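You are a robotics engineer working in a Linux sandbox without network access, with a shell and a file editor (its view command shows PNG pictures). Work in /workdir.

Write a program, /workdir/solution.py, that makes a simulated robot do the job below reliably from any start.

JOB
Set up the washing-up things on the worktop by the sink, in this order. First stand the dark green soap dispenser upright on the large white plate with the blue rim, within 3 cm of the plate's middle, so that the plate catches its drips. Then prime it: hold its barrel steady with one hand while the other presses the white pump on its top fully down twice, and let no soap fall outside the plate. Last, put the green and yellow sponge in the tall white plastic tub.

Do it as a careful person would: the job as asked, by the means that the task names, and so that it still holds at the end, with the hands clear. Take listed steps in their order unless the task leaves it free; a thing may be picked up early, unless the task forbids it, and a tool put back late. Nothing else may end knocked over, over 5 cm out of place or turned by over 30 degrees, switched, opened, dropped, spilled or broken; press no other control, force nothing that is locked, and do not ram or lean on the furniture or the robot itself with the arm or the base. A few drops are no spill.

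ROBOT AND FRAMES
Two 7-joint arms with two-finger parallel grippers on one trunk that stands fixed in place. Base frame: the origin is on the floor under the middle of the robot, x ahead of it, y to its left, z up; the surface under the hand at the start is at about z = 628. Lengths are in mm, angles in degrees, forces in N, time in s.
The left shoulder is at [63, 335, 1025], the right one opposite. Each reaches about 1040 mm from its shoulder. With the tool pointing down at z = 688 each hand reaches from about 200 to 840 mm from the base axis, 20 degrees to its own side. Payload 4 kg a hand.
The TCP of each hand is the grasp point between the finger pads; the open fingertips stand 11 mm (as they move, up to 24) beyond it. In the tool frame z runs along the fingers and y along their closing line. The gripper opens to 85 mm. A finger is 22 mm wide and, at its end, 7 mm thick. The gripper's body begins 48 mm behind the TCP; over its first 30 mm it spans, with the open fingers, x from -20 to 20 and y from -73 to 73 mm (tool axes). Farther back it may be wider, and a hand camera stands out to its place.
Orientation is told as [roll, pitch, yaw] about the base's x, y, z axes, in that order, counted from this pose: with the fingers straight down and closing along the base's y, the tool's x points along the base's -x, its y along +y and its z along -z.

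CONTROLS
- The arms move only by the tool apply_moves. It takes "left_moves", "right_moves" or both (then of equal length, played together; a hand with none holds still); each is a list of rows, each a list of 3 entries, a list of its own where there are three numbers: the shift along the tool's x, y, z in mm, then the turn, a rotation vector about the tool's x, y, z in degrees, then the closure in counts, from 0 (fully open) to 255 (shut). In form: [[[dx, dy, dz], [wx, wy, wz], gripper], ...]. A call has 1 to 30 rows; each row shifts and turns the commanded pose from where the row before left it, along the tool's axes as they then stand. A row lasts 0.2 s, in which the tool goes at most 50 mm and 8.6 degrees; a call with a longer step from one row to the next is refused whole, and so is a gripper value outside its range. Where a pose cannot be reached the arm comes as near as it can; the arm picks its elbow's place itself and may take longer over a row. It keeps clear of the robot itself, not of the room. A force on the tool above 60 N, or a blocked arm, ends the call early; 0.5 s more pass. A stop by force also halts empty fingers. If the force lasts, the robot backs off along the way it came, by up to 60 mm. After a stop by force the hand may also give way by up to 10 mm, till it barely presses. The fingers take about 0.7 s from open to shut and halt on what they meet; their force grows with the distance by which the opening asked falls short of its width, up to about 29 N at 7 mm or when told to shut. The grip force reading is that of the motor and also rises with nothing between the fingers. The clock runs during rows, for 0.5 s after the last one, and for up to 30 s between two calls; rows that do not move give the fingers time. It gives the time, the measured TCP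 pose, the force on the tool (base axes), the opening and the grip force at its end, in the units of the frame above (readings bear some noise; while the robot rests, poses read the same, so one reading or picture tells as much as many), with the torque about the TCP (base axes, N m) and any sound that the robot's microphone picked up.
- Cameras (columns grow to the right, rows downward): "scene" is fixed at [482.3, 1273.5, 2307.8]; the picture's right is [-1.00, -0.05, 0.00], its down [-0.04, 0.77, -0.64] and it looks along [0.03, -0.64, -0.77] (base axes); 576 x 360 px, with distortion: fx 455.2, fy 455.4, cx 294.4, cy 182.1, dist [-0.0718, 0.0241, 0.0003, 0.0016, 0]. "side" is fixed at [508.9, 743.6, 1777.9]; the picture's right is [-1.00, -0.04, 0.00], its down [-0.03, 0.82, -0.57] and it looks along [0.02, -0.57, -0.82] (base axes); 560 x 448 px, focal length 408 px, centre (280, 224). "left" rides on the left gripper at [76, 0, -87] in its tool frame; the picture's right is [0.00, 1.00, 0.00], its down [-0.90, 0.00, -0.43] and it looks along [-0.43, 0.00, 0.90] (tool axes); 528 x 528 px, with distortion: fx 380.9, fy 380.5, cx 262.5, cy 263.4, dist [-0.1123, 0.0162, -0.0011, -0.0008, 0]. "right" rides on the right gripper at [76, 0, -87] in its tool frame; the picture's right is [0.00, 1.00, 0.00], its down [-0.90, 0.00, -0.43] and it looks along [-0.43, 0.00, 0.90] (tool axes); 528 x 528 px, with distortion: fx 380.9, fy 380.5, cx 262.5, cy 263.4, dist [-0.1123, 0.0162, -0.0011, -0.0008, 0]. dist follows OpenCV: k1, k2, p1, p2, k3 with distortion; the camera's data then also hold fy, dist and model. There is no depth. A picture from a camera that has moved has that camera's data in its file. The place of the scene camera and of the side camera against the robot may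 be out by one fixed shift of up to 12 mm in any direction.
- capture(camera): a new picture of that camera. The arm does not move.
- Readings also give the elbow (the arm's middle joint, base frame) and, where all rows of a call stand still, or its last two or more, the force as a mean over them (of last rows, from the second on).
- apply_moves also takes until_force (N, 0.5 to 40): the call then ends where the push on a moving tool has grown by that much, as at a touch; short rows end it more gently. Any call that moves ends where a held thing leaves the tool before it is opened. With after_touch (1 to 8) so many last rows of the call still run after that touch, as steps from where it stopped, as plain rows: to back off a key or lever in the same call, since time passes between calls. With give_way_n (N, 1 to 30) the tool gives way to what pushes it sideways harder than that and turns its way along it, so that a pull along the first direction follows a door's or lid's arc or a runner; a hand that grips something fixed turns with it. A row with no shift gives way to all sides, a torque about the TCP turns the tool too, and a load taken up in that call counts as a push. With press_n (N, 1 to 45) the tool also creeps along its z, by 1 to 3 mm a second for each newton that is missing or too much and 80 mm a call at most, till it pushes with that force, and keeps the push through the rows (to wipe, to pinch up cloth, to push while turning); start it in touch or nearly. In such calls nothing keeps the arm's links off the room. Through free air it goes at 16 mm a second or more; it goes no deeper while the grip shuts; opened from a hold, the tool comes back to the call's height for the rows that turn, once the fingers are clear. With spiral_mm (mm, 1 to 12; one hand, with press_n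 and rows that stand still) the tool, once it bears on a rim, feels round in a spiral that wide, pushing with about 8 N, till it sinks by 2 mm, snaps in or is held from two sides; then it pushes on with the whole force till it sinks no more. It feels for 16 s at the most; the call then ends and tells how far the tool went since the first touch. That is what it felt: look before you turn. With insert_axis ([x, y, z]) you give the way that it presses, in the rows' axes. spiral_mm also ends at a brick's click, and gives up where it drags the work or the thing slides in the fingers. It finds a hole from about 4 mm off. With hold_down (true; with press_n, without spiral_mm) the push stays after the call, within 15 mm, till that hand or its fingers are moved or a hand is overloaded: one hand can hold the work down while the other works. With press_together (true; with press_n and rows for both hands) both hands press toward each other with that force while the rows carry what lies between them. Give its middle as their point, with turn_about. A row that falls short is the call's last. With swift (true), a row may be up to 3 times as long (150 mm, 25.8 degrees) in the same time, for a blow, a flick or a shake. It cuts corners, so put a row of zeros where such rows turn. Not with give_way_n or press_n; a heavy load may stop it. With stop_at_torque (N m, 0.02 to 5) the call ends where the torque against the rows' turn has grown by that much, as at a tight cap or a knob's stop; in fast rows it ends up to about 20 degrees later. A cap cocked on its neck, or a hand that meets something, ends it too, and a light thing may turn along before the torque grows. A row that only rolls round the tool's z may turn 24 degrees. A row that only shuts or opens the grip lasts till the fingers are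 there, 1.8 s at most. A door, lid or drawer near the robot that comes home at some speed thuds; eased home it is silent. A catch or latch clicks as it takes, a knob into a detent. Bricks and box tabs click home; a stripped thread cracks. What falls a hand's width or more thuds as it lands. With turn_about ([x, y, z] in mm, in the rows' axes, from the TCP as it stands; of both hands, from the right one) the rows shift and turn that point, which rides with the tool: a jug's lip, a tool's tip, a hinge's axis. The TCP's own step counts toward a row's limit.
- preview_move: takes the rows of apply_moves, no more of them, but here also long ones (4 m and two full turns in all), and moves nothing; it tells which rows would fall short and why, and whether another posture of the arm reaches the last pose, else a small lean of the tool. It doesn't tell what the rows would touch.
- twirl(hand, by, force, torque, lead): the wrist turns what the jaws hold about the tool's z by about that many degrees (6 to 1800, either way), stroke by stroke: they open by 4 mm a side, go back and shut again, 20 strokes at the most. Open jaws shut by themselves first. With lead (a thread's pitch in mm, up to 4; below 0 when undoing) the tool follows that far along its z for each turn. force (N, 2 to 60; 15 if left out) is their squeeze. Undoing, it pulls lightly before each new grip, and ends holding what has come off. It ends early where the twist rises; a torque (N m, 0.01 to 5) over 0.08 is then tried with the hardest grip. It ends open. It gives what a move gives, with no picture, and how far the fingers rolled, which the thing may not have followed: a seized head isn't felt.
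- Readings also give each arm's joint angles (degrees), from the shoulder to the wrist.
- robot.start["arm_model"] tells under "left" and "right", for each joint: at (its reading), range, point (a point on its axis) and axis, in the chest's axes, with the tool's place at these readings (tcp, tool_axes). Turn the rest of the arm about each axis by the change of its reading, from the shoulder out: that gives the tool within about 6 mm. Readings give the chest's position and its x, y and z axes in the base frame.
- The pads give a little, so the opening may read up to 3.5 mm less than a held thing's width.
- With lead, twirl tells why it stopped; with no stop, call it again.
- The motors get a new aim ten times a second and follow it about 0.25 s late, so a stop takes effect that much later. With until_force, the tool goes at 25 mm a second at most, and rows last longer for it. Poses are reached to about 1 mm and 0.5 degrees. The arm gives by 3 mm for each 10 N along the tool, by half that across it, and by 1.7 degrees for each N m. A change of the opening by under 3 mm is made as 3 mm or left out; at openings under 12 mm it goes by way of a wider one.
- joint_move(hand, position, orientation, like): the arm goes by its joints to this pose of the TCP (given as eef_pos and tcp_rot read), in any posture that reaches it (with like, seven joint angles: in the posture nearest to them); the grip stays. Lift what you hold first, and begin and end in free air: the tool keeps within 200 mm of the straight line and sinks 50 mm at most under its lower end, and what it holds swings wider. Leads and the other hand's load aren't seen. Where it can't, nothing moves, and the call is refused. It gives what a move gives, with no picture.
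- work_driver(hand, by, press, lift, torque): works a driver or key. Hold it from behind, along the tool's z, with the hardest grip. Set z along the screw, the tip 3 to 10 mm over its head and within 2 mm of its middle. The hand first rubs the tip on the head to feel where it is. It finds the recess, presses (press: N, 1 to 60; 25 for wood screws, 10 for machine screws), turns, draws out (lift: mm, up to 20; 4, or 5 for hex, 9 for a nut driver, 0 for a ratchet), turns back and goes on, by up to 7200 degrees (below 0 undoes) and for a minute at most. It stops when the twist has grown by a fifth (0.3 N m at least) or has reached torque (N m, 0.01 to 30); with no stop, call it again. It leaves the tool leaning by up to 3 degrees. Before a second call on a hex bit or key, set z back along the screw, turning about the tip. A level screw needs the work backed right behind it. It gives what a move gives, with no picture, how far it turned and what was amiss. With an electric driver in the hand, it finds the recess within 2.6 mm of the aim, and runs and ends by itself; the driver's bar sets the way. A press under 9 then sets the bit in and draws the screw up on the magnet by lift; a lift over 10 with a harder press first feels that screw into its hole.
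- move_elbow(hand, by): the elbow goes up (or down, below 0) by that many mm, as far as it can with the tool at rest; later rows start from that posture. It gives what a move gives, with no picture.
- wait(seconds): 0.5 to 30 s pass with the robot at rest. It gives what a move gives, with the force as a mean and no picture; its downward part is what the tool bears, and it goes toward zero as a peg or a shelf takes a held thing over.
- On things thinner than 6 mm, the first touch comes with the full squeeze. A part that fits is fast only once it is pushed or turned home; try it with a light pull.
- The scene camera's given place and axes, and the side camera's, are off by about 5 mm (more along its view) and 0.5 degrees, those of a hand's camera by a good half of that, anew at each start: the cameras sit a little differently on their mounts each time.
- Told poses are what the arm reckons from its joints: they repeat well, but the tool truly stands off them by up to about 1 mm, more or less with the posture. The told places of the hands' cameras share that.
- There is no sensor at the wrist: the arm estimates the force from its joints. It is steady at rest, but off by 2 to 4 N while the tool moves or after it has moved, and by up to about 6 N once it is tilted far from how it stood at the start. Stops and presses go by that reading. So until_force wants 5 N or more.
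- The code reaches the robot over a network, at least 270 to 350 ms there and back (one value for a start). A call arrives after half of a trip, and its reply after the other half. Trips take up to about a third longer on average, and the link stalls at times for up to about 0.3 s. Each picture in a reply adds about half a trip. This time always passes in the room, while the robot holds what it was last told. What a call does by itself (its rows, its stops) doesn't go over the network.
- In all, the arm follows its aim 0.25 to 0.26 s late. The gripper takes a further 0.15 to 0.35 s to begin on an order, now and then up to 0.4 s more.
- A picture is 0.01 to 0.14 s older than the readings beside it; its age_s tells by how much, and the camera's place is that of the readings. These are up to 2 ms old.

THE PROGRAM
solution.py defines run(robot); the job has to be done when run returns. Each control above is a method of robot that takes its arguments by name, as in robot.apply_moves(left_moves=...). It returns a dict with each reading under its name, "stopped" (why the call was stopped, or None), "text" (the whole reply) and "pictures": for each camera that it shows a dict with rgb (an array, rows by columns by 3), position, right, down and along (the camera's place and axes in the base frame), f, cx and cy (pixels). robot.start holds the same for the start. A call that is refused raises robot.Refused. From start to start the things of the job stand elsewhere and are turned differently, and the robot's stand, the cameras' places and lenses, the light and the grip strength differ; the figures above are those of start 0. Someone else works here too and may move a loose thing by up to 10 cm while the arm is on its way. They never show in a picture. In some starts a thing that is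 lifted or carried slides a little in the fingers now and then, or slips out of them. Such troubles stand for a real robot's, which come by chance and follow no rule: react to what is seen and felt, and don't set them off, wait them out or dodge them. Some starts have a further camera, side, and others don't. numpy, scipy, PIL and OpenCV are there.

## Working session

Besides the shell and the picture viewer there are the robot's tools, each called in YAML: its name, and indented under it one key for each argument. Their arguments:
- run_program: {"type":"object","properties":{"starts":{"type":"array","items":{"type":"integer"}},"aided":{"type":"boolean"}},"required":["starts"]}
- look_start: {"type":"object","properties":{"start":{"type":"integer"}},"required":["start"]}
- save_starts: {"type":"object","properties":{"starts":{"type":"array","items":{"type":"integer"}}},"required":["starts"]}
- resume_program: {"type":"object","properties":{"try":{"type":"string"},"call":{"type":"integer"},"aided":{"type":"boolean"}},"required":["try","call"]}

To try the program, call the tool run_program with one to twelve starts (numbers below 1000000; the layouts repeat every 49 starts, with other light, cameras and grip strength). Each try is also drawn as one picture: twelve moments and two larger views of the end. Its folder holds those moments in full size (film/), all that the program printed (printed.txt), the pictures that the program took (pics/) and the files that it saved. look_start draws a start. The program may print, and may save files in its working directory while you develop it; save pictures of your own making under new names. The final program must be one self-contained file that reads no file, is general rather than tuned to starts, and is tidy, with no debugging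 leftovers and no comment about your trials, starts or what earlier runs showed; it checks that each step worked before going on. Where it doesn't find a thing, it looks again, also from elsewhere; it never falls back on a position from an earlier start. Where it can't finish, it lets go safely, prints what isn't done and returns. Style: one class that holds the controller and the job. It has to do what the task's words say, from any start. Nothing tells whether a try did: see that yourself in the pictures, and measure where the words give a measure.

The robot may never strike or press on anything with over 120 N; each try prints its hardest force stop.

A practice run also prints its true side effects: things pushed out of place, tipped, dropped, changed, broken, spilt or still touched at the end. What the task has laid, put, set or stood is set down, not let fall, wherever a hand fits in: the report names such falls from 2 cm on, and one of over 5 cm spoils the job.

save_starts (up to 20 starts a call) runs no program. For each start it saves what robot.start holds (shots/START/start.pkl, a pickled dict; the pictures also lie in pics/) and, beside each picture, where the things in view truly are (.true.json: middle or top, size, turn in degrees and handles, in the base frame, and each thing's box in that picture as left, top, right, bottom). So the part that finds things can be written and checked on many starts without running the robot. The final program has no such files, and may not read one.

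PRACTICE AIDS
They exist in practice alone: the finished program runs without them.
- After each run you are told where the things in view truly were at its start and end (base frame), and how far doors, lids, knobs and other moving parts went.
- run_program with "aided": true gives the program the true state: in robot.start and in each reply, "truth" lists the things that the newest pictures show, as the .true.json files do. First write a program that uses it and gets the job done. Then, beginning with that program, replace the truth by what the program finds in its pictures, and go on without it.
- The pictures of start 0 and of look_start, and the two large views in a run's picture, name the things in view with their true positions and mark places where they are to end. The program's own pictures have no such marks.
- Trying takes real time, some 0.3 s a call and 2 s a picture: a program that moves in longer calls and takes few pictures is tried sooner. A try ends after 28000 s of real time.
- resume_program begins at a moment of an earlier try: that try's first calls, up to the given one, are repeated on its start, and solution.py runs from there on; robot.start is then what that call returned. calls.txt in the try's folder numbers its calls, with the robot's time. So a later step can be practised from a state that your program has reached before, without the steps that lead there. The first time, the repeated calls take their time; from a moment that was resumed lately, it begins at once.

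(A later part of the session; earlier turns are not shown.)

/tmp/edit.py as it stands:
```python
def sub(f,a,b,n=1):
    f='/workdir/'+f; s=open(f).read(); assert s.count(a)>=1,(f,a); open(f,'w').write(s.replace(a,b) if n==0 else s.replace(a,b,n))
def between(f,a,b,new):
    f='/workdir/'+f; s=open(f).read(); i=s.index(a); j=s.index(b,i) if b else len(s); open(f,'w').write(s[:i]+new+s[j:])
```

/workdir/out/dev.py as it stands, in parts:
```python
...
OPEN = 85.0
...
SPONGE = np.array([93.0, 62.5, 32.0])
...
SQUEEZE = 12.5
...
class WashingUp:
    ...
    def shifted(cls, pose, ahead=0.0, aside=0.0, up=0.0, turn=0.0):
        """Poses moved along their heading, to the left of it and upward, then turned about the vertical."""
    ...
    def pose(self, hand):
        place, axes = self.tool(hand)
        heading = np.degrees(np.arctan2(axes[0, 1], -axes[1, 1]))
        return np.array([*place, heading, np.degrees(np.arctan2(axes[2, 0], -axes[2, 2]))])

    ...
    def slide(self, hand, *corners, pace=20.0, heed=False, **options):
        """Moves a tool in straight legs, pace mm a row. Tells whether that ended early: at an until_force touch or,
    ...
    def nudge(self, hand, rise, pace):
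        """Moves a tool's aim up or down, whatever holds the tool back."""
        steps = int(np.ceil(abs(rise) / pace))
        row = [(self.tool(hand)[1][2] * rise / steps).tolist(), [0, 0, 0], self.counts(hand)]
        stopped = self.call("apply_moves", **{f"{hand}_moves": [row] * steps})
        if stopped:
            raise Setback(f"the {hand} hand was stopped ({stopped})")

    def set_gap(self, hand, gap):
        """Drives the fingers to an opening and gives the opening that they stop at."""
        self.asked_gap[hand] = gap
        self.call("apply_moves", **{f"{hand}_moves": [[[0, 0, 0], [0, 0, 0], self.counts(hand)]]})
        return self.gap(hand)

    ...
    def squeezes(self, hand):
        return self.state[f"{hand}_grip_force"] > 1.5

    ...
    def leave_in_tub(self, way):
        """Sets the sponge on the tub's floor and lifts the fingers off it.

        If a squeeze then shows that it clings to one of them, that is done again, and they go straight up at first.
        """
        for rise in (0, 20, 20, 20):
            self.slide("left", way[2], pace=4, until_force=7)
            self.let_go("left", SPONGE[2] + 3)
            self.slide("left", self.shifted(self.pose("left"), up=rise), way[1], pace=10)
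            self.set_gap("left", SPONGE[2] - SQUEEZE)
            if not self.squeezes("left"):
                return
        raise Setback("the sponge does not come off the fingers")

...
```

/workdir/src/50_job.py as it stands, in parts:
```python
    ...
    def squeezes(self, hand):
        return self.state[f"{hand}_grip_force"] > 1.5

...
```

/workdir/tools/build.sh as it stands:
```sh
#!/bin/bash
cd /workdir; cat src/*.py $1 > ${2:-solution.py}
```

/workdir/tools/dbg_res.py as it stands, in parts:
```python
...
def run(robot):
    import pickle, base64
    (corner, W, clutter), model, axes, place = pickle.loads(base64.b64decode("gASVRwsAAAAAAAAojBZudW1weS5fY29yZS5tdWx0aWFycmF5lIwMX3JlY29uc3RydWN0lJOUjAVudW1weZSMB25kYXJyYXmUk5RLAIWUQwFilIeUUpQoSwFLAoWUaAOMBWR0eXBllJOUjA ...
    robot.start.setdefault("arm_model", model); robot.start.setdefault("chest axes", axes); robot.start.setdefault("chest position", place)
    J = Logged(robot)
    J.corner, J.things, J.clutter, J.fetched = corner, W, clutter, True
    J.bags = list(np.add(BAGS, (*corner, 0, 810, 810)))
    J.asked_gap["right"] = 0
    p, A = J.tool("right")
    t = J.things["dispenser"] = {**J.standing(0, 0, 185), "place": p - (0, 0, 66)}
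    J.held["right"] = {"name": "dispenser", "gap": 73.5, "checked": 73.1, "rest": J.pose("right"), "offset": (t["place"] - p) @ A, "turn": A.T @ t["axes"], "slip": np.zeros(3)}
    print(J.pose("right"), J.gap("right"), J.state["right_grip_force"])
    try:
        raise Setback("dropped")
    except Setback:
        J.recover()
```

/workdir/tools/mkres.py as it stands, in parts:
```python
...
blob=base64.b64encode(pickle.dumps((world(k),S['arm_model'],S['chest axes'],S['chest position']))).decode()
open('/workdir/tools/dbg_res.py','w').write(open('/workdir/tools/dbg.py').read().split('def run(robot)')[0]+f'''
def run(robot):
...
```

```bash
cd /workdir/tools; cat > e.py <<'EOF'
from edit import *
sub('src/50_job.py','''        for rise in (0, 20, 20, 20):
''','''        for again in (False, True, True, True):
''')
sub('src/50_job.py','''            self.slide("left", self.shifted(self.pose("left"), up=rise), way[1], pace=10)
''','''            if again:
                self.nudge("left", 20, 7)
            self.slide("left", way[1], pace=10)
''')
EOF
python e.py; cd ..; tools/build.sh "" out/dev.py; grep -n "self.slide(" src/50_job.py | cut -c1-150; (OMP_NUM_THREADS=1 python tools/off.py $(seq 0 24) > out/off_a.txt 2>&1 & OMP_NUM_THREADS=1 python tools/off.py $(seq 25 48) > out/off_b.txt 2>&1; wait); cat out/off_a.txt out/off_b.txt > out/off2.txt; awk '{print $2}' out/off2.txt | sort | uniq -c
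# a harness that takes up start 75 just before the sponge is lowered, to exercise the real leave_in_tub
python tools/mkres.py 26 185; python - <<'EOF'
s=open('/workdir/tools/dbg_res.py').read()
i=s.index('    J.asked_gap["right"] = 0')
s=s[:i]+'''    J.asked_gap["left"] = 35
    way = np.array([[651.2,151.4,1061.7,-2.1,15.3],[663.2,151.4,994.7,-2.1,6.5],[674,150.3,920.6,-2.1,0]])
    J.slide("left", way[1] + (0, 0.5, 0, 0, 0), pace=10)
    J.set_gap("left", SPONGE[2] - SQUEEZE); print("squeezes", J.squeezes("left"), J.state["left_grip_force"])
    if J.squeezes("left"):
        J.leave_in_tub(way)
    J.slide("left", way[0], pace=10)
    J.set_gap("left", OPEN)
    print(open("trace.txt").read())
'''
open('/workdir/tools/dbg_res.py','w').write(s)
EOF
tools/build.sh tools/dbg_res.py
```

```text
129:        while self.slide(hand, goal, pace=2.5, until_force=6) and self.pose(hand)[2] < height - 1:
159:        self.slide(hand, low, pace=4, until_force=8)
162:        self.slide(hand, ends[faults.argmin()], pace=8)
196:        self.slide(hand, way[0] + 0.2 * (way[1] - way[0]), way[1], pace=10)
198:        self.slide(hand, self.shifted(self.pose(hand), up=25), pace=8)
239:        self.slide(hand, way[2], pace=10)
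287:        self.slide("right", self.shifted(way[0], 10), way[1], pace=10)
315:        self.slide("right", self.shifted(rest, up=4), self.shifted(rest, up=16), pace=4)
336:            self.slide("right", *self.shifted(ramp[1:], up=rise), pace=5)
339:            self.slide("right", *ramp[::-1], pace=5)
387:        self.slide("right", self.shifted(self.pose("right"), -STAND_OFF, 0, 7), pace=12)
407:        self.slide("left", way[1], pace=8)
409:        self.slide("left", self.shifted(way[1], up=7), pace=2)
410:        self.slide("left", way[2])
411:        self.slide("left", self.shifted(way[2], up=-6.5), pace=2)
413:        self.slide("left", way[3], pace=10)
468:        self.slide("left", self.shifted(way[0], up=-30), pace=8)
474:        self.slide("left", way[0], pace=10)
476:        self.slide("right", self.shifted(self.pose("right"), -STAND_OFF), pace=12)
544:        self.slide("left", *way[:2], pace=8)
546:        self.slide("left", way[0], pace=10)
556:            self.slide("left", way[2], pace=4, until_force=7)
560:            self.slide("left", way[1], pace=10)
     49 ok
```

resume_program:
  try: "042_start75"
  call: 217

```text
start 75: the program ran to its end; ended at 469 s after 9 calls; force stops 0; side effects: none; picture: runs/048_start75/film.png
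truly, at the start (base frame, mm): dish soap dispenser middle [771.0, -149.0, 875.0], turned -114.0 degrees; dinner plate middle [528.0, 401.0, 824.0], turned -80.0 degrees; soap pump middle [762.0, -145.0, 965.0], slid to -0.0 (shut 0.0, open 14.0); sponge middle [291.0, 323.0, 826.0]; white tub middle [675.0, 150.0, 875.0], turned 178.0 degrees; sink tap spout middle [692.0, -512.0, 1154.0], turned to 0.0 degrees (shut 0.0, open 60.0); muddy lime middle [382.0, 110.0, 829.0], turned -90.0 degrees; muddy lime middle [332.0, 50.0, 828.0], turned -90.0 degrees
truly, at the end (base frame, mm): dish soap dispenser middle [525.0, 400.0, 879.0], turned -165.0 degrees; dinner plate middle [528.0, 401.0, 824.0], turned -80.0 degrees; soap pump middle [523.0, 409.0, 969.0], slid to -0.0 (shut 0.0, open 14.0); sponge middle [674.0, 159.0, 861.0]; white tub middle [675.0, 150.0, 875.0], turned 178.0 degrees; tall glass middle [612.0, 19.0, 868.0], turned -90.0 degrees; bag of chayote middle [745.0, -70.0, 1234.0], turned -90.0 degrees; muddy lime middle [382.0, 110.0, 829.0], turned -90.0 degrees; sink tap spout middle [692.0, -512.0, 1154.0], turned to 0.0 degrees (shut 0.0, open 60.0); muddy lime middle [332.0, 50.0, 828.0], turned -90.0 degrees; bag of lemons middle [744.0, -248.0, 1236.0], turned -90.0 degrees
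truly, parts that move: soap pump slides from 0 (shut) to 14 (open) mm: -0 at the start, -0 to -0 on the way, -0 at the end; sink tap spout turns from 0 (shut) to 60 (open) degrees: 0 at the start, 0 to 0 on the way, 0 at the end; top window-side drawer slides from 0 (shut) to 360 (open) mm: -0 at the start, -0 to -0 on the way, -0 at the end
squeezes True 2.2
452.9 <module>/run/slide l [663.8 152.8 995.6  -2.2   6.2] F [1.6, -0.2, -2.4] g 34.9 0.2 q [ 16  42  -2  53   3  78 -16]  
454.3 <module>/run/set_gap l [663.8 152.7 994.9  -2.2   6.2] F [1.8, -0.2, -1.8] g 20.4 2.2 q [ 16  43  -2  53   3  78 -16]  
457.1 run/leave_in_tub/slide l [669.4 151.4 955.6  -2.1   3. ] F [2.3, 0.3, 0.1] g 20.4 2.5 q [ 16  47  -2  51   2  79 -15]  
459.7 run/leave_in_tub/slide l [674.  150.2 921.9  -2.2  -0.1] F [2.1, 0.1, 0.7] g 20.4 2.8 q [ 15  52  -2  48   1  80 -15]  
461.3 leave_in_tub/let_go/set_gap l [673.7 150.4 920.9  -2.2  -0.1] F [2.1, -0.7, -0.6] g 35.3 0.0 q [ 15  52  -2  48   1  80 -15]  
463.7 run/leave_in_tub/slide l [663.1 151.5 995.4  -2.2   6.4] F [1.3, 0.0, -1.5] g 35.3 0.0 q [ 17  42  -1  54   3  78 -16]  
465.4 run/leave_in_tub/set_gap l [663.3 151.6 995.4  -2.2   6.4] F [1.1, -0.1, -1.1] g 19.1 0.0 q [ 17  42  -1  54   3  78 -16]  
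467.6 <module>/run/slide l [ 650.7  151.5 1061.6   -2.2   15.4] F [2.4, 0.5, -0.7] g 19.1 0.0 q [ 18  32  -1  62   5  71 -18]  
469.2 <module>/run/set_gap l [ 651.8  151.2 1061.2   -1.9   15.4] F [2.8, 0.8, -0.7] g 85.3 0.1 q [ 18  32  -1  61   5  72 -18]
```

```bash
cd /workdir; sed -i 's/_grip_force"\] > 1.5/_grip_force"] > 1/' src/50_job.py; tools/build.sh tools/end.py; cp solution.py out/final_v4.py; md5sum solution.py; awk 'length>120' solution.py; grep -nE "open\(|pickle|truth" solution.py; grep -n "_grip_force" solution.py; tail -5 solution.py; ls runs | sed 's/.*start//' | sort -n | uniq | tail -3
```

```text
2818d44def616672b26125d73cf816d0  solution.py
1029:        return self.state[f"{hand}_grip_force"] > 1
        print(f"Not finished: {'; '.join(undone)}.")


def run(robot):
    WashingUp(robot).run()
1055
1056
1057
```

run_program:
  starts: [1058,1059,1060,1061,1062,1063,1064,1065,1066,1067,1068,1069]

```text
start 1058: the program ran to its end; ended at 340 s after 162 calls; force stops 0; side effects: none; picture: runs/049_start1058/film.png
truly, at the start (base frame, mm): dish soap dispenser middle [779.0, -92.0, 875.0], turned 73.0 degrees; dinner plate middle [628.0, 401.0, 824.0], turned 129.0 degrees; soap pump middle [788.0, -95.0, 965.0], slid to -0.0 (shut 0.0, open 14.0); sponge middle [538.0, 172.0, 826.0]; white tub middle [755.0, 107.0, 875.0], turned -90.0 degrees; muddy lime middle [420.0, 187.0, 829.0], turned -90.0 degrees; bag of chayote middle [745.0, -70.0, 1234.0], turned -90.0 degrees; muddy lime middle [370.0, 127.0, 828.0], turned -90.0 degrees; bag of lemons middle [744.0, -248.0, 1236.0], turned -90.0 degrees; tall glass middle [650.0, 96.0, 868.0], turned -90.0 degrees
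truly, at the end (base frame, mm): dish soap dispenser middle [629.0, 403.0, 879.0], turned 138.0 degrees; dinner plate middle [628.0, 401.0, 824.0], turned 129.0 degrees; soap pump middle [635.0, 410.0, 969.0], slid to -0.0 (shut 0.0, open 14.0); sponge middle [758.0, 104.0, 861.0]; white tub middle [755.0, 107.0, 875.0], turned -90.0 degrees; opened fish sauce bottle cap middle [720.0, 660.0, 1004.0], turned -90.0 degrees; opened fish sauce bottle middle [720.0, 660.0, 910.0], turned -90.0 degrees; sink tap spout middle [692.0, -512.0, 1154.0], turned to 0.0 degrees (shut 0.0, open 60.0); muddy lime middle [420.0, 187.0, 829.0], turned -90.0 degrees; dish brush middle [350.0, 560.0, 830.0], turned -85.0 degrees; tall glass middle [650.0, 96.0, 868.0], turned -90.0 degrees; bag of lemons middle [744.0, -248.0, 1236.0], turned -90.0 degrees
truly, parts that move: soap pump slides from 0 (shut) to 14 (open) mm: -0 at the start, -0 to 14 on the way, -0 at the end; sink tap spout turns from 0 (shut) to 60 (open) degrees: 0 at the start, 0 to 0 on the way, 0 at the end; sink tap lever turns from 0 (shut) to 40 (open) degrees: -0 at the start, -0 to -0 on the way, -0 at the end
Setback: no free place for the left hand.
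Setback: the dispenser is no longer where it was.
Stroke 1: the pump went down by 14.2 mm, to its stop.
Stroke 2: the pump went down by 14.4 mm, to its stop.
Done: the primed dispenser stands 4 mm from the plate's middle, and the sponge is in the tub.

start 1059: the program ran to its end; ended at 287 s after 137 calls; force stops 0; side effects: none; picture: runs/049_start1059/film.png
truly, at the start (base frame, mm): dish soap dispenser middle [759.0, -196.0, 875.0], turned 40.0 degrees; dinner plate middle [564.0, 333.0, 824.0], turned -1.0 degrees; soap pump middle [765.0, -203.0, 965.0], slid to -0.0 (shut 0.0, open 14.0); sponge middle [331.0, 212.0, 826.0]; white tub middle [755.0, 26.0, 875.0], turned -90.0 degrees; muddy lime middle [420.0, 106.0, 829.0], turned -90.0 degrees; muddy lime middle [370.0, 46.0, 828.0], turned -90.0 degrees; sink tap spout middle [692.0, -612.0, 1154.0], turned to 0.0 degrees (shut 0.0, open 60.0)
truly, at the end (base frame, mm): dish soap dispenser middle [566.0, 332.0, 879.0], turned 65.0 degrees; dinner plate middle [564.0, 333.0, 824.0], turned -1.0 degrees; soap pump middle [575.0, 328.0, 969.0], slid to -0.0 (shut 0.0, open 14.0); sponge middle [754.0, 25.0, 861.0]; white tub middle [755.0, 26.0, 875.0], turned -90.0 degrees; opened fish sauce bottle cap middle [720.0, 560.0, 1004.0], turned -90.0 degrees; dish brush middle [350.0, 460.0, 830.0], turned -85.0 degrees; opened fish sauce bottle middle [720.0, 560.0, 910.0], turned -90.0 degrees; muddy lime middle [420.0, 106.0, 829.0], turned -90.0 degrees; bag of lemons middle [744.0, -348.0, 1236.0], turned -90.0 degrees; bag of chayote middle [745.0, -170.0, 1234.0], turned -90.0 degrees; tall glass middle [650.0, 15.0, 868.0], turned -90.0 degrees
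truly, parts that move: soap pump slides from 0 (shut) to 14 (open) mm: -0 at the start, -0 to 14 on the way, -0 at the end; sink tap spout turns from 0 (shut) to 60 (open) degrees: 0 at the start, 0 to 0 on the way, 0 at the end; sink tap lever turns from 0 (shut) to 40 (open) degrees: -0 at the start, -0 to -0 on the way, -0 at the end; top window-side drawer slides from 0 (shut) to 360 (open) mm: -0 at the start, -0 to -0 on the way, -0 at the end
Stroke 1: the pump went down by 13.8 mm, to its stop.
Stroke 2: the pump went down by 14.3 mm, to its stop.
Done: the primed dispenser stands 4 mm from the plate's middle, and the sponge is in the tub.

start 1060: the program ran to its end; ended at 351 s after 166 calls; force stops 0; side effects: none; picture: runs/049_start1060/film.png
truly, at the start (base frame, mm): dish soap dispenser middle [819.0, -215.0, 875.0], turned -70.0 degrees; dinner plate middle [613.0, 265.0, 824.0], turned -86.0 degrees; soap pump middle [810.0, -218.0, 965.0], slid to -0.0 (shut 0.0, open 14.0); sponge middle [394.0, 167.0, 826.0]; white tub middle [810.0, -45.0, 875.0], turned -90.0 degrees; muddy lime middle [470.0, 27.0, 829.0], turned -90.0 degrees; muddy lime middle [420.0, -33.0, 828.0], turned -90.0 degrees; sink tap spout middle [742.0, -562.0, 1154.0], turned to 0.0 degrees (shut 0.0, open 60.0)
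truly, at the end (base frame, mm): dish soap dispenser middle [610.0, 266.0, 879.0], turned 109.0 degrees; dinner plate middle [613.0, 265.0, 824.0], turned -86.0 degrees; soap pump middle [619.0, 269.0, 969.0], slid to -0.0 (shut 0.0, open 14.0); sponge middle [813.0, -46.0, 861.0]; white tub middle [810.0, -44.0, 875.0], turned -90.0 degrees; tall glass middle [700.0, -64.0, 868.0], turned -90.0 degrees; bag of chayote middle [797.0, -120.0, 1234.0], turned -94.0 degrees; bag of lemons middle [794.0, -299.0, 1236.0], turned -90.0 degrees; muddy lime middle [420.0, -33.0, 828.0], turned -90.0 degrees; rice bowl middle [815.0, -332.0, 842.0], turned -90.0 degrees; muddy lime middle [470.0, 27.0, 829.0], turned -90.0 degrees; noodle bowl middle [660.0, -243.0, 668.0], turned -90.0 degrees; rice bowl middle [490.0, -222.0, 656.0], turned -90.0 degrees; sink tap spout middle [742.0, -562.0, 1154.0], turned to 0.0 degrees (shut 0.0, open 60.0); dish brush middle [400.0, 510.0, 830.0], turned -85.0 degrees; opened fish sauce bottle cap middle [770.0, 610.0, 1004.0], turned -90.0 degrees
truly, parts that move: soap pump slides from 0 (shut) to 14 (open) mm: -0 at the start, -0 to 14 on the way, -0 at the end; sink tap spout turns from 0 (shut) to 60 (open) degrees: 0 at the start, 0 to 0 on the way, 0 at the end; sink tap lever turns from 0 (shut) to 40 (open) degrees: -0 at the start, -0 to -0 on the way, -0 at the end; top window-side drawer slides from 0 (shut) to 360 (open) mm: -0 at the start, -0 to -0 on the way, -0 at the end
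Stroke 1: the pump went down by 14.0 mm, to its stop.
Stroke 2: the pump went down by 14.3 mm, to its stop.
Done: the primed dispenser stands 3 mm from the plate's middle, and the sponge is in the tub.

start 1061: the program ran to its end; ended at 296 s after 137 calls; force stops 0; side effects: none; picture: runs/049_start1061/film.png
truly, at the start (base frame, mm): dish soap dispenser middle [753.0, -175.0, 875.0], turned -12.0 degrees; dinner plate middle [541.0, 132.0, 824.0], turned -180.0 degrees; soap pump middle [751.0, -184.0, 965.0], slid to -0.0 (shut 0.0, open 14.0); sponge middle [339.0, 291.0, 826.0]; white tub middle [755.0, 88.0, 875.0], turned -79.0 degrees; muddy lime middle [385.0, 60.0, 829.0], turned -90.0 degrees; muddy lime middle [335.0, 0.0, 828.0], turned -90.0 degrees; tall glass middle [615.0, -31.0, 868.0], turned -90.0 degrees; sink tap spout middle [692.0, -562.0, 1154.0], turned to 0.0 degrees (shut 0.0, open 60.0); bag of chayote middle [745.0, -120.0, 1234.0], turned -90.0 degrees
truly, at the end (base frame, mm): dish soap dispenser middle [540.0, 133.0, 879.0], turned 39.0 degrees; dinner plate middle [541.0, 132.0, 824.0], turned -180.0 degrees; soap pump middle [546.0, 126.0, 969.0], slid to -0.0 (shut 0.0, open 14.0); sponge middle [759.0, 85.0, 861.0]; white tub middle [755.0, 88.0, 875.0], turned -79.0 degrees; muddy lime middle [385.0, 60.0, 829.0], turned -90.0 degrees; tall glass middle [615.0, -31.0, 868.0], turned -90.0 degrees; bag of chayote middle [745.0, -120.0, 1234.0], turned -90.0 degrees; muddy lime middle [335.0, 0.0, 828.0], turned -90.0 degrees; bag of lemons middle [744.0, -298.0, 1236.0], turned -90.0 degrees; sink tap spout middle [692.0, -562.0, 1154.0], turned to 0.0 degrees (shut 0.0, open 60.0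)
truly, parts that move: soap pump slides from 0 (shut) to 14 (open) mm: -0 at the start, -0 to 14 on the way, -0 at the end; sink tap spout turns from 0 (shut) to 60 (open) degrees: 0 at the start, 0 to 0 on the way, 0 at the end; sink tap lever turns from 0 (shut) to 40 (open) degrees: -0 at the start, -0 to -0 on the way, -0 at the end; top window-side drawer slides from 0 (shut) to 360 (open) mm: -0 at the start, -0 to -0 on the way, -0 at the end
Stroke 1: the pump went down by 14.0 mm, to its stop.
Stroke 2: the pump went down by 14.0 mm, to its stop.
Done: the primed dispenser stands 0 mm from the plate's middle, and the sponge is in the tub.

start 1062: the program ran to its end; ended at 354 s after 162 calls; force stops 0; side effects: none; picture: runs/049_start1062/film.png
truly, at the start (base frame, mm): dish soap dispenser middle [761.0, -136.0, 875.0], turned 124.0 degrees; dinner plate middle [550.0, 489.0, 824.0], turned 6.0 degrees; soap pump middle [769.0, -131.0, 965.0], slid to -0.0 (shut 0.0, open 14.0); sponge middle [351.0, 349.0, 826.0]; white tub middle [746.0, 293.0, 875.0], turned 7.0 degrees; sink tap spout middle [692.0, -512.0, 1154.0], turned to 0.0 degrees (shut 0.0, open 60.0); muddy lime middle [370.0, 175.0, 828.0], turned -90.0 degrees; muddy lime middle [420.0, 235.0, 829.0], turned -90.0 degrees; sink tap lever middle [787.0, -514.0, 883.0], turned to -0.0 degrees (shut 0.0, open 40.0); bag of lemons middle [744.0, -248.0, 1236.0], turned -90.0 degrees
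truly, at the end (base frame, mm): dish soap dispenser middle [550.0, 490.0, 879.0], turned 150.0 degrees; dinner plate middle [550.0, 489.0, 824.0], turned 6.0 degrees; soap pump middle [554.0, 498.0, 969.0], slid to -0.0 (shut 0.0, open 14.0); sponge middle [745.0, 294.0, 861.0]; white tub middle [746.0, 293.0, 875.0], turned 7.0 degrees; opened fish sauce bottle cap middle [720.0, 660.0, 1004.0], turned -90.0 degrees; dish brush middle [350.0, 560.0, 830.0], turned -85.0 degrees; opened fish sauce bottle middle [720.0, 660.0, 910.0], turned -90.0 degrees; sink tap spout middle [692.0, -512.0, 1154.0], turned to 0.0 degrees (shut 0.0, open 60.0); muddy lime middle [420.0, 235.0, 829.0], turned -90.0 degrees; bag of lemons middle [744.0, -248.0, 1236.0], turned -90.0 degrees; mung bean jar lid middle [710.0, 780.0, 915.0], turned -90.0 degrees
truly, parts that move: soap pump slides from 0 (shut) to 14 (open) mm: -0 at the start, -0 to 14 on the way, -0 at the end; sink tap spout turns from 0 (shut) to 60 (open) degrees: 0 at the start, 0 to 0 on the way, 0 at the end; sink tap lever turns from 0 (shut) to 40 (open) degrees: -0 at the start, -0 to -0 on the way, -0 at the end; top window-side drawer slides from 0 (shut) to 360 (open) mm: -0 at the start, -0 to -0 on the way, -0 at the end; tomato ketchup bottle flip lid turns from 0 (shut) to 150 (open) degrees: -0 at the start, -0 to -0 on the way, -0 at the end
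Setback: the dispenser has slid in the fingers and needs a new grip.
Stroke 1: the pump went down by 14.7 mm, to its stop.
Stroke 2: the pump went down by 14.3 mm, to its stop.
Done: the primed dispenser stands 2 mm from the plate's middle, and the sponge is in the tub.

start 1063: the program ran to its end; ended at 287 s after 130 calls; force stops 0; side effects: none; picture: runs/049_start1063/film.png
truly, at the start (base frame, mm): dish soap dispenser middle [775.0, -187.0, 875.0], turned 146.0 degrees; dinner plate middle [563.0, 428.0, 824.0], turned -177.0 degrees; soap pump middle [780.0, -179.0, 965.0], slid to -0.0 (shut 0.0, open 14.0); sponge middle [372.0, 318.0, 826.0]; white tub middle [739.0, 235.0, 875.0], turned 6.0 degrees; muddy lime middle [420.0, 180.0, 829.0], turned -90.0 degrees; muddy lime middle [370.0, 120.0, 828.0], turned -90.0 degrees; sink tap spout middle [692.0, -562.0, 1154.0], turned to 0.0 degrees (shut 0.0, open 60.0); tall glass middle [650.0, 89.0, 868.0], turned -90.0 degrees; dish brush middle [350.0, 510.0, 830.0], turned -85.0 degrees
truly, at the end (base frame, mm): dish soap dispenser middle [563.0, 431.0, 879.0], turned -179.0 degrees; dinner plate middle [563.0, 428.0, 824.0], turned -177.0 degrees; soap pump middle [563.0, 441.0, 969.0], slid to -0.0 (shut 0.0, open 14.0); sponge middle [741.0, 237.0, 861.0]; white tub middle [739.0, 235.0, 875.0], turned 6.0 degrees; opened fish sauce bottle cap middle [720.0, 610.0, 1004.0], turned -90.0 degrees; dish brush middle [350.0, 510.0, 830.0], turned -85.0 degrees; opened fish sauce bottle middle [720.0, 610.0, 910.0], turned -90.0 degrees; muddy lime middle [420.0, 180.0, 829.0], turned -90.0 degrees; bag of lemons middle [744.0, -298.0, 1236.0], turned -90.0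 degrees; sink tap spout middle [692.0, -562.0, 1154.0], turned to 0.0 degrees (shut 0.0, open 60.0); mung bean jar lid middle [710.0, 730.0, 915.0], turned -90.0 degrees
truly, parts that move: soap pump slides from 0 (shut) to 14 (open) mm: -0 at the start, -0 to 14 on the way, -0 at the end; sink tap spout turns from 0 (shut) to 60 (open) degrees: 0 at the start, 0 to 0 on the way, 0 at the end; sink tap lever turns from 0 (shut) to 40 (open) degrees: -0 at the start, -0 to -0 on the way, -0 at the end; top window-side drawer slides from 0 (shut) to 360 (open) mm: -0 at the start, -0 to -0 on the way, -0 at the end; tomato ketchup bottle flip lid turns from 0 (shut) to 150 (open) degrees: -0 at the start, -0 to -0 on the way, -0 at the end
Stroke 1: the pump went down by 13.0 mm, to its stop.
Stroke 2: the pump went down by 14.0 mm, to its stop.
Done: the primed dispenser stands 5 mm from the plate's middle, and the sponge is in the tub.

start 1064: the program ran to its end; ended at 343 s after 165 calls; force stops 0; side effects: none; picture: runs/049_start1064/film.png
truly, at the start (base frame, mm): dish soap dispenser middle [820.0, -136.0, 875.0], turned 52.0 degrees; dinner plate middle [662.0, 415.0, 824.0], turned 71.0 degrees; soap pump middle [827.0, -142.0, 965.0], slid to -0.0 (shut 0.0, open 14.0); sponge middle [459.0, 284.0, 826.0]; white tub middle [805.0, 86.0, 875.0], turned -90.0 degrees; muddy lime middle [420.0, 106.0, 828.0], turned -90.0 degrees; muddy lime middle [470.0, 166.0, 829.0], turned -90.0 degrees; sink tap spout middle [742.0, -562.0, 1154.0], turned to 0.0 degrees (shut 0.0, open 60.0)
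truly, at the end (base frame, mm): dish soap dispenser middle [663.0, 415.0, 879.0], turned 72.0 degrees; dinner plate middle [662.0, 415.0, 824.0], turned 71.0 degrees; soap pump middle [672.0, 413.0, 969.0], slid to -0.0 (shut 0.0, open 14.0); sponge middle [804.0, 86.0, 861.0]; white tub middle [805.0, 86.0, 875.0], turned -90.0 degrees; opened fish sauce bottle cap middle [770.0, 610.0, 1004.0], turned -90.0 degrees; opened fish sauce bottle middle [770.0, 610.0, 910.0], turned -90.0 degrees; dish brush middle [400.0, 510.0, 830.0], turned -85.0 degrees; mung bean jar lid middle [760.0, 730.0, 915.0], turned -90.0 degrees; muddy lime middle [470.0, 166.0, 829.0], turned -90.0 degrees; tall glass middle [700.0, 75.0, 868.0], turned -90.0 degrees
truly, parts that move: soap pump slides from 0 (shut) to 14 (open) mm: -0 at the start, -0 to 14 on the way, -0 at the end; sink tap spout turns from 0 (shut) to 60 (open) degrees: 0 at the start, 0 to 0 on the way, 0 at the end; sink tap lever turns from 0 (shut) to 40 (open) degrees: -0 at the start, -0 to -0 on the way, -0 at the end; tomato ketchup bottle flip lid turns from 0 (shut) to 150 (open) degrees: -0 at the start, -0 to -0 on the way, -0 at the end
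Setback: the dispenser has slid in the fingers and needs a new grip.
Stroke 1: the pump went down by 15.7 mm, to its stop.
Stroke 2: the pump went down by 15.7 mm, to its stop.
Done: the primed dispenser stands 1 mm from the plate's middle, and the sponge is in the tub.

start 1065: the program ran to its end; ended at 322 s after 153 calls; force stops 0; side effects: none; picture: runs/049_start1065/film.png
truly, at the start (base frame, mm): dish soap dispenser middle [817.0, -224.0, 875.0], turned 84.0 degrees; dinner plate middle [643.0, 323.0, 824.0], turned 56.0 degrees; soap pump middle [826.0, -225.0, 965.0], slid to -0.0 (shut 0.0, open 14.0); sponge middle [362.0, 137.0, 826.0]; white tub middle [805.0, 32.0, 875.0], turned -90.0 degrees; muddy lime middle [420.0, 52.0, 828.0], turned -90.0 degrees; muddy lime middle [470.0, 112.0, 829.0], turned -90.0 degrees
truly, at the end (base frame, mm): dish soap dispenser middle [638.0, 320.0, 879.0], turned 136.0 degrees; dinner plate middle [643.0, 323.0, 824.0], turned 56.0 degrees; soap pump middle [645.0, 327.0, 969.0], slid to -0.0 (shut 0.0, open 14.0); sponge middle [814.0, 28.0, 861.0]; white tub middle [805.0, 32.0, 875.0], turned -90.0 degrees; opened fish sauce bottle cap middle [770.0, 560.0, 1004.0], turned -90.0 degrees; dish brush middle [400.0, 460.0, 830.0], turned -85.0 degrees; opened fish sauce bottle middle [770.0, 560.0, 910.0], turned -90.0 degrees; muddy lime middle [470.0, 112.0, 829.0], turned -90.0 degrees; tall glass middle [700.0, 21.0, 868.0], turned -90.0 degrees
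truly, parts that move: soap pump slides from 0 (shut) to 14 (open) mm: -0 at the start, -0 to 14 on the way, -0 at the end; sink tap spout turns from 0 (shut) to 60 (open) degrees: 0 at the start, 0 to 0 on the way, 0 at the end; sink tap lever turns from 0 (shut) to 40 (open) degrees: -0 at the start, -0 to -0 on the way, -0 at the end; top window-side drawer slides from 0 (shut) to 360 (open) mm: -0 at the start, -0 to -0 on the way, -0 at the end
Setback: the dispenser is no longer where it was.
Stroke 1: the pump went down by 14.5 mm, to its stop.
Stroke 2: the pump went down by 14.2 mm, to its stop.
Done: the primed dispenser stands 5 mm from the plate's middle, and the sponge is in the tub.

start 1066: the program ran to its end; ended at 405 s after 188 calls; force stops 0; side effects: none; picture: runs/049_start1066/film.png
truly, at the start (base frame, mm): dish soap dispenser middle [815.0, -160.0, 875.0], turned -90.0 degrees; dinner plate middle [598.0, 563.0, 824.0], turned 90.0 degrees; soap pump middle [806.0, -160.0, 965.0], slid to -0.0 (shut 0.0, open 14.0); sponge middle [586.0, 295.0, 826.0]; white tub middle [802.0, 12.0, 875.0], turned 105.0 degrees; muddy lime middle [420.0, 192.0, 828.0], turned -90.0 degrees; muddy lime middle [470.0, 252.0, 829.0], turned -90.0 degrees; tall glass middle [700.0, 161.0, 868.0], turned -90.0 degrees; bag of chayote middle [795.0, -70.0, 1234.0], turned -90.0 degrees
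truly, at the end (base frame, mm): dish soap dispenser middle [591.0, 548.0, 879.0], turned 160.0 degrees; dinner plate middle [598.0, 563.0, 824.0], turned 90.0 degrees; soap pump middle [594.0, 557.0, 969.0], slid to -0.0 (shut 0.0, open 14.0); sponge middle [811.0, 9.0, 861.0]; white tub middle [802.0, 13.0, 875.0], turned 106.0 degrees; opened fish sauce bottle cap middle [770.0, 660.0, 1004.0], turned -90.0 degrees; dish brush middle [400.0, 560.0, 830.0], turned -85.0 degrees; opened fish sauce bottle middle [770.0, 660.0, 910.0], turned -90.0 degrees; mung bean jar lid middle [760.0, 780.0, 915.0], turned -90.0 degrees; mung bean jar middle [760.0, 780.0, 865.0], turned -90.0 degrees; tomato ketchup bottle flip lid middle [780.0, 885.0, 1010.0], turned to -0.0 degrees (shut 0.0, open 150.0); muddy lime middle [470.0, 252.0, 829.0], turned -90.0 degrees; sink tap spout middle [742.0, -512.0, 1154.0], turned to 0.0 degrees (shut 0.0, open 60.0)
truly, parts that move: soap pump slides from 0 (shut) to 14 (open) mm: -0 at the start, -0 to 14 on the way, -0 at the end; sink tap spout turns from 0 (shut) to 60 (open) degrees: 0 at the start, 0 to 0 on the way, 0 at the end; sink tap lever turns from 0 (shut) to 40 (open) degrees: -0 at the start, -0 to -0 on the way, -0 at the end; tomato ketchup bottle flip lid turns from 0 (shut) to 150 (open) degrees: -0 at the start, -0 to -0 on the way, -0 at the end; top window-side drawer slides from 0 (shut) to 360 (open) mm: -0 at the start, -0 to -0 on the way, -0 at the end
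Setback: the dispenser is no longer where it was.
Setback: the right hand did not get through (stopped in row 1 (right hand): the arm was blocked; the commanded pose is now the measured one).
Stroke 1: the pump went down by 13.9 mm, to its stop.
Stroke 2: the pump went down by 14.3 mm, to its stop.
Done: the primed dispenser stands 16 mm from the plate's middle, and the sponge is in the tub.

start 1067: the program ran to its end; ended at 321 s after 149 calls; force stops 0; side effects: none; picture: runs/049_start1067/film.png
truly, at the start (base frame, mm): dish soap dispenser middle [771.0, -145.0, 875.0], turned -58.0 degrees; dinner plate middle [520.0, 304.0, 824.0], turned -90.0 degrees; sponge middle [297.0, 276.0, 826.0]; white tub middle [721.0, 261.0, 875.0], turned 142.0 degrees; muddy lime middle [420.0, 164.0, 829.0], turned -90.0 degrees; muddy lime middle [370.0, 104.0, 828.0], turned -90.0 degrees; sink tap spout middle [692.0, -562.0, 1154.0], turned to 0.0 degrees (shut 0.0, open 60.0); tall glass middle [650.0, 73.0, 868.0], turned -90.0 degrees; dish brush middle [350.0, 510.0, 830.0], turned -85.0 degrees
truly, at the end (base frame, mm): dish soap dispenser middle [523.0, 308.0, 879.0], turned 108.0 degrees; dinner plate middle [520.0, 304.0, 824.0], turned -90.0 degrees; soap pump middle [532.0, 311.0, 969.0], slid to -0.0 (shut 0.0, open 14.0); sponge middle [724.0, 262.0, 862.0]; white tub middle [721.0, 261.0, 875.0], turned 142.0 degrees; muddy lime middle [420.0, 164.0, 829.0], turned -90.0 degrees; dish brush middle [350.0, 510.0, 830.0], turned -85.0 degrees; muddy lime middle [370.0, 104.0, 828.0], turned -90.0 degrees; tall glass middle [650.0, 73.0, 868.0], turned -90.0 degrees; opened fish sauce bottle cap middle [720.0, 610.0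, 1004.0], turned -90.0 degrees; bag of lemons middle [744.0, -298.0, 1236.0], turned -90.0 degrees; sink tap spout middle [692.0, -562.0, 1154.0], turned to 0.0 degrees (shut 0.0, open 60.0)
truly, parts that move: sink tap spout turns from 0 (shut) to 60 (open) degrees: 0 at the start, 0 to 0 on the way, 0 at the end; soap pump slides from 0 (shut) to 14 (open) mm: -0 at the start, -0 to 14 on the way, -0 at the end; sink tap lever turns from 0 (shut) to 40 (open) degrees: -0 at the start, -0 to -0 on the way, -0 at the end; top window-side drawer slides from 0 (shut) to 360 (open) mm: -0 at the start, -0 to -0 on the way, -0 at the end
Stroke 1: the pump went down by 14.2 mm, to its stop.
Stroke 2: the pump went down by 14.6 mm, to its stop.
Done: the primed dispenser stands 5 mm from the plate's middle, and the sponge is in the tub.

start 1068: the program ran to its end; ended at 295 s after 142 calls; force stops 0; side effects: none; picture: runs/049_start1068/film.png
truly, at the start (base frame, mm): dish soap dispenser middle [767.0, -102.0, 875.0], turned 41.0 degrees; dinner plate middle [558.0, 520.0, 824.0], turned 2.0 degrees; soap pump middle [773.0, -109.0, 965.0], slid to -0.0 (shut 0.0, open 14.0); sponge middle [515.0, 223.0, 826.0]; white tub middle [758.0, 283.0, 875.0], turned 114.0 degrees; sink tap spout middle [692.0, -512.0, 1154.0], turned to 0.0 degrees (shut 0.0, open 60.0); muddy lime middle [420.0, 199.0, 829.0], turned -90.0 degrees; muddy lime middle [370.0, 139.0, 828.0], turned -90.0 degrees; sink tap lever middle [787.0, -514.0, 883.0], turned to -0.0 degrees (shut 0.0, open 40.0); bag of lemons middle [744.0, -248.0, 1236.0], turned -90.0 degrees
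truly, at the end (base frame, mm): dish soap dispenser middle [559.0, 520.0, 879.0], turned 70.0 degrees; dinner plate middle [558.0, 520.0, 824.0], turned 2.0 degrees; soap pump middle [568.0, 516.0, 969.0], slid to -0.0 (shut 0.0, open 14.0); sponge middle [756.0, 282.0, 861.0]; white tub middle [758.0, 283.0, 875.0], turned 114.0 degrees; opened fish sauce bottle cap middle [720.0, 660.0, 1004.0], turned -90.0 degrees; dish brush middle [350.0, 560.0, 830.0], turned -85.0 degrees; opened fish sauce bottle middle [720.0, 660.0, 910.0], turned -90.0 degrees; sink tap spout middle [692.0, -512.0, 1154.0], turned to 0.0 degrees (shut 0.0, open 60.0); mung bean jar lid middle [710.0, 780.0, 915.0], turned -90.0 degrees; bag of lemons middle [744.0, -248.0, 1236.0], turned -90.0 degrees; muddy lime middle [420.0, 199.0, 829.0], turned -90.0 degrees; mung bean jar middle [710.0, 780.0, 865.0], turned -90.0 degrees
truly, parts that move: soap pump slides from 0 (shut) to 14 (open) mm: -0 at the start, -0 to 14 on the way, -0 at the end; sink tap spout turns from 0 (shut) to 60 (open) degrees: 0 at the start, 0 to 0 on the way, 0 at the end; sink tap lever turns from 0 (shut) to 40 (open) degrees: -0 at the start, -0 to -0 on the way, -0 at the end; top window-side drawer slides from 0 (shut) to 360 (open) mm: -0 at the start, -0 to -0 on the way, -0 at the end; tomato ketchup bottle flip lid turns from 0 (shut) to 150 (open) degrees: -0 at the start, -0 to -0 on the way, -0 at the end
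Stroke 1: the pump went down by 15.1 mm, to its stop.
Stroke 2: the pump went down by 14.3 mm, to its stop.
Done: the primed dispenser stands 2 mm from the plate's middle, and the sponge is in the tub.

start 1069: the program ran to its end; ended at 320 s after 148 calls; force stops 0; side effects: none; picture: runs/049_start1069/film.png
truly, at the start (base frame, mm): dish soap dispenser middle [748.0, -101.0, 875.0], turned -75.0 degrees; dinner plate middle [608.0, 424.0, 824.0], turned 149.0 degrees; soap pump middle [739.0, -104.0, 965.0], slid to -0.0 (shut 0.0, open 14.0); sponge middle [310.0, 315.0, 826.0]; white tub middle [598.0, 79.0, 875.0], turned -111.0 degrees; muddy lime middle [370.0, 238.0, 828.0], turned -90.0 degrees; muddy lime middle [420.0, 298.0, 829.0], turned -90.0 degrees; sink tap spout middle [692.0, -512.0, 1154.0], turned to 0.0 degrees (shut 0.0, open 60.0); tall glass middle [650.0, 207.0, 868.0], turned -90.0 degrees; dish brush middle [350.0, 560.0, 830.0], turned -85.0 degrees
truly, at the end (base frame, mm): dish soap dispenser middle [609.0, 424.0, 879.0], turned 155.0 degrees; dinner plate middle [608.0, 424.0, 824.0], turned 149.0 degrees; soap pump middle [613.0, 432.0, 969.0], slid to -0.0 (shut 0.0, open 14.0); sponge middle [599.0, 79.0, 861.0]; white tub middle [598.0, 79.0, 875.0], turned -111.0 degrees; opened fish sauce bottle cap middle [720.0, 660.0, 1004.0], turned -90.0 degrees; tall glass middle [650.0, 207.0, 868.0], turned -90.0 degrees; muddy lime middle [420.0, 298.0, 829.0], turned -90.0 degrees; opened fish sauce bottle middle [720.0, 660.0, 910.0], turned -90.0 degrees; dish brush middle [350.0, 560.0, 830.0], turned -85.0 degrees; sink tap spout middle [692.0, -512.0, 1154.0], turned to 0.0 degrees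 (shut 0.0, open 60.0); muddy lime middle [370.0, 238.0, 828.0], turned -90.0 degrees; bag of lemons middle [744.0, -248.0, 1236.0], turned -90.0 degrees
truly, parts that move: soap pump slides from 0 (shut) to 14 (open) mm: -0 at the start, -0 to 14 on the way, -0 at the end; sink tap spout turns from 0 (shut) to 60 (open) degrees: 0 at the start, 0 to 0 on the way, 0 at the end; sink tap lever turns from 0 (shut) to 40 (open) degrees: -0 at the start, -0 to -0 on the way, -0 at the end; top window-side drawer slides from 0 (shut) to 360 (open) mm: -0 at the start, -0 to -0 on the way, -0 at the end
Stroke 1: the pump went down by 13.8 mm, to its stop.
Stroke 2: the pump went down by 14.4 mm, to its stop.
Done: the primed dispenser stands 1 mm from the plate's middle, and the sponge is in the tub.
```

```bash
cd /workdir && md5sum solution.py out/final_v4.py && wc -l solution.py && grep -nE "open\(|pickle|truth|imwrite|\.save\(" solution.py; ls -d */ ; ls -dt */* | head -30
```

```text
2818d44def616672b26125d73cf816d0  solution.py
2818d44def616672b26125d73cf816d0  out/final_v4.py
1574 solution.py
out/
pics/
runs/
shots/
src/
start0/
tools/
runs/049_start1066
runs/049_start1060
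runs/049_start1064
runs/049_start1069
runs/049_start1065
runs/049_start1062
runs/049_start1058
runs/049_start1067
runs/049_start1061
runs/049_start1068
runs/049_start1059
runs/049_start1063
out/final_v4.py
src/50_job.py
runs/048_start75
tools/dbg_res.py
out/off2.txt
out/off_a.txt
out/off_b.txt
out/dev.py
tools/e.py
out/off1.txt
tools/off.py
tools/dbg_drop.py
tools/dbg.py
runs/047_start75
runs/046_start75
runs/045_start75
tools/x_cling.py
runs/044_start75
```

```bash
cd /workdir && ls runs/049_start1066 runs/049_start1060; for s in 1058 1059 1060 1061 1062 1063 1064 1065 1066 1067 1068 1069; do echo "== $s"; tail -n 14 runs/049_start$s/printed.txt; done
```

```text
runs/049_start1060:
calls.txt
film
film.png
pics
printed.txt
solution.py

runs/049_start1066:
calls.txt
film
film.png
pics
printed.txt
solution.py
== 1058
Setback: no free place for the left hand.
Setback: the dispenser is no longer where it was.
Stroke 1: the pump went down by 14.2 mm, to its stop.
Stroke 2: the pump went down by 14.4 mm, to its stop.
Done: the primed dispenser stands 4 mm from the plate's middle, and the sponge is in the tub.
== 1059
Stroke 1: the pump went down by 13.8 mm, to its stop.
Stroke 2: the pump went down by 14.3 mm, to its stop.
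Done: the primed dispenser stands 4 mm from the plate's middle, and the sponge is in the tub.
== 1060
Stroke 1: the pump went down by 14.0 mm, to its stop.
Stroke 2: the pump went down by 14.3 mm, to its stop.
Done: the primed dispenser stands 3 mm from the plate's middle, and the sponge is in the tub.
== 1061
Stroke 1: the pump went down by 14.0 mm, to its stop.
Stroke 2: the pump went down by 14.0 mm, to its stop.
Done: the primed dispenser stands 0 mm from the plate's middle, and the sponge is in the tub.
== 1062
Setback: the dispenser has slid in the fingers and needs a new grip.
Stroke 1: the pump went down by 14.7 mm, to its stop.
Stroke 2: the pump went down by 14.3 mm, to its stop.
Done: the primed dispenser stands 2 mm from the plate's middle, and the sponge is in the tub.
== 1063
Stroke 1: the pump went down by 13.0 mm, to its stop.
Stroke 2: the pump went down by 14.0 mm, to its stop.
Done: the primed dispenser stands 5 mm from the plate's middle, and the sponge is in the tub.
== 1064
Setback: the dispenser has slid in the fingers and needs a new grip.
Stroke 1: the pump went down by 15.7 mm, to its stop.
Stroke 2: the pump went down by 15.7 mm, to its stop.
Done: the primed dispenser stands 1 mm from the plate's middle, and the sponge is in the tub.
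== 1065
Setback: the dispenser is no longer where it was.
Stroke 1: the pump went down by 14.5 mm, to its stop.
Stroke 2: the pump went down by 14.2 mm, to its stop.
Done: the primed dispenser stands 5 mm from the plate's middle, and the sponge is in the tub.
== 1066
Setback: the dispenser is no longer where it was.
Setback: the right hand did not get through (stopped in row 1 (right hand): the arm was blocked; the commanded pose is now the measured one).
Stroke 1: the pump went down by 13.9 mm, to its stop.
Stroke 2: the pump went down by 14.3 mm, to its stop.
Done: the primed dispenser stands 16 mm from the plate's middle, and the sponge is in the tub.
== 1067
Stroke 1: the pump went down by 14.2 mm, to its stop.
Stroke 2: the pump went down by 14.6 mm, to its stop.
Done: the primed dispenser stands 5 mm from the plate's middle, and the sponge is in the tub.
== 1068
Stroke 1: the pump went down by 15.1 mm, to its stop.
Stroke 2: the pump went down by 14.3 mm, to its stop.
Done: the primed dispenser stands 2 mm from the plate's middle, and the sponge is in the tub.
== 1069
Stroke 1: the pump went down by 13.8 mm, to its stop.
Stroke 2: the pump went down by 14.4 mm, to its stop.
Done: the primed dispenser stands 1 mm from the plate's middle, and the sponge is in the tub.
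```

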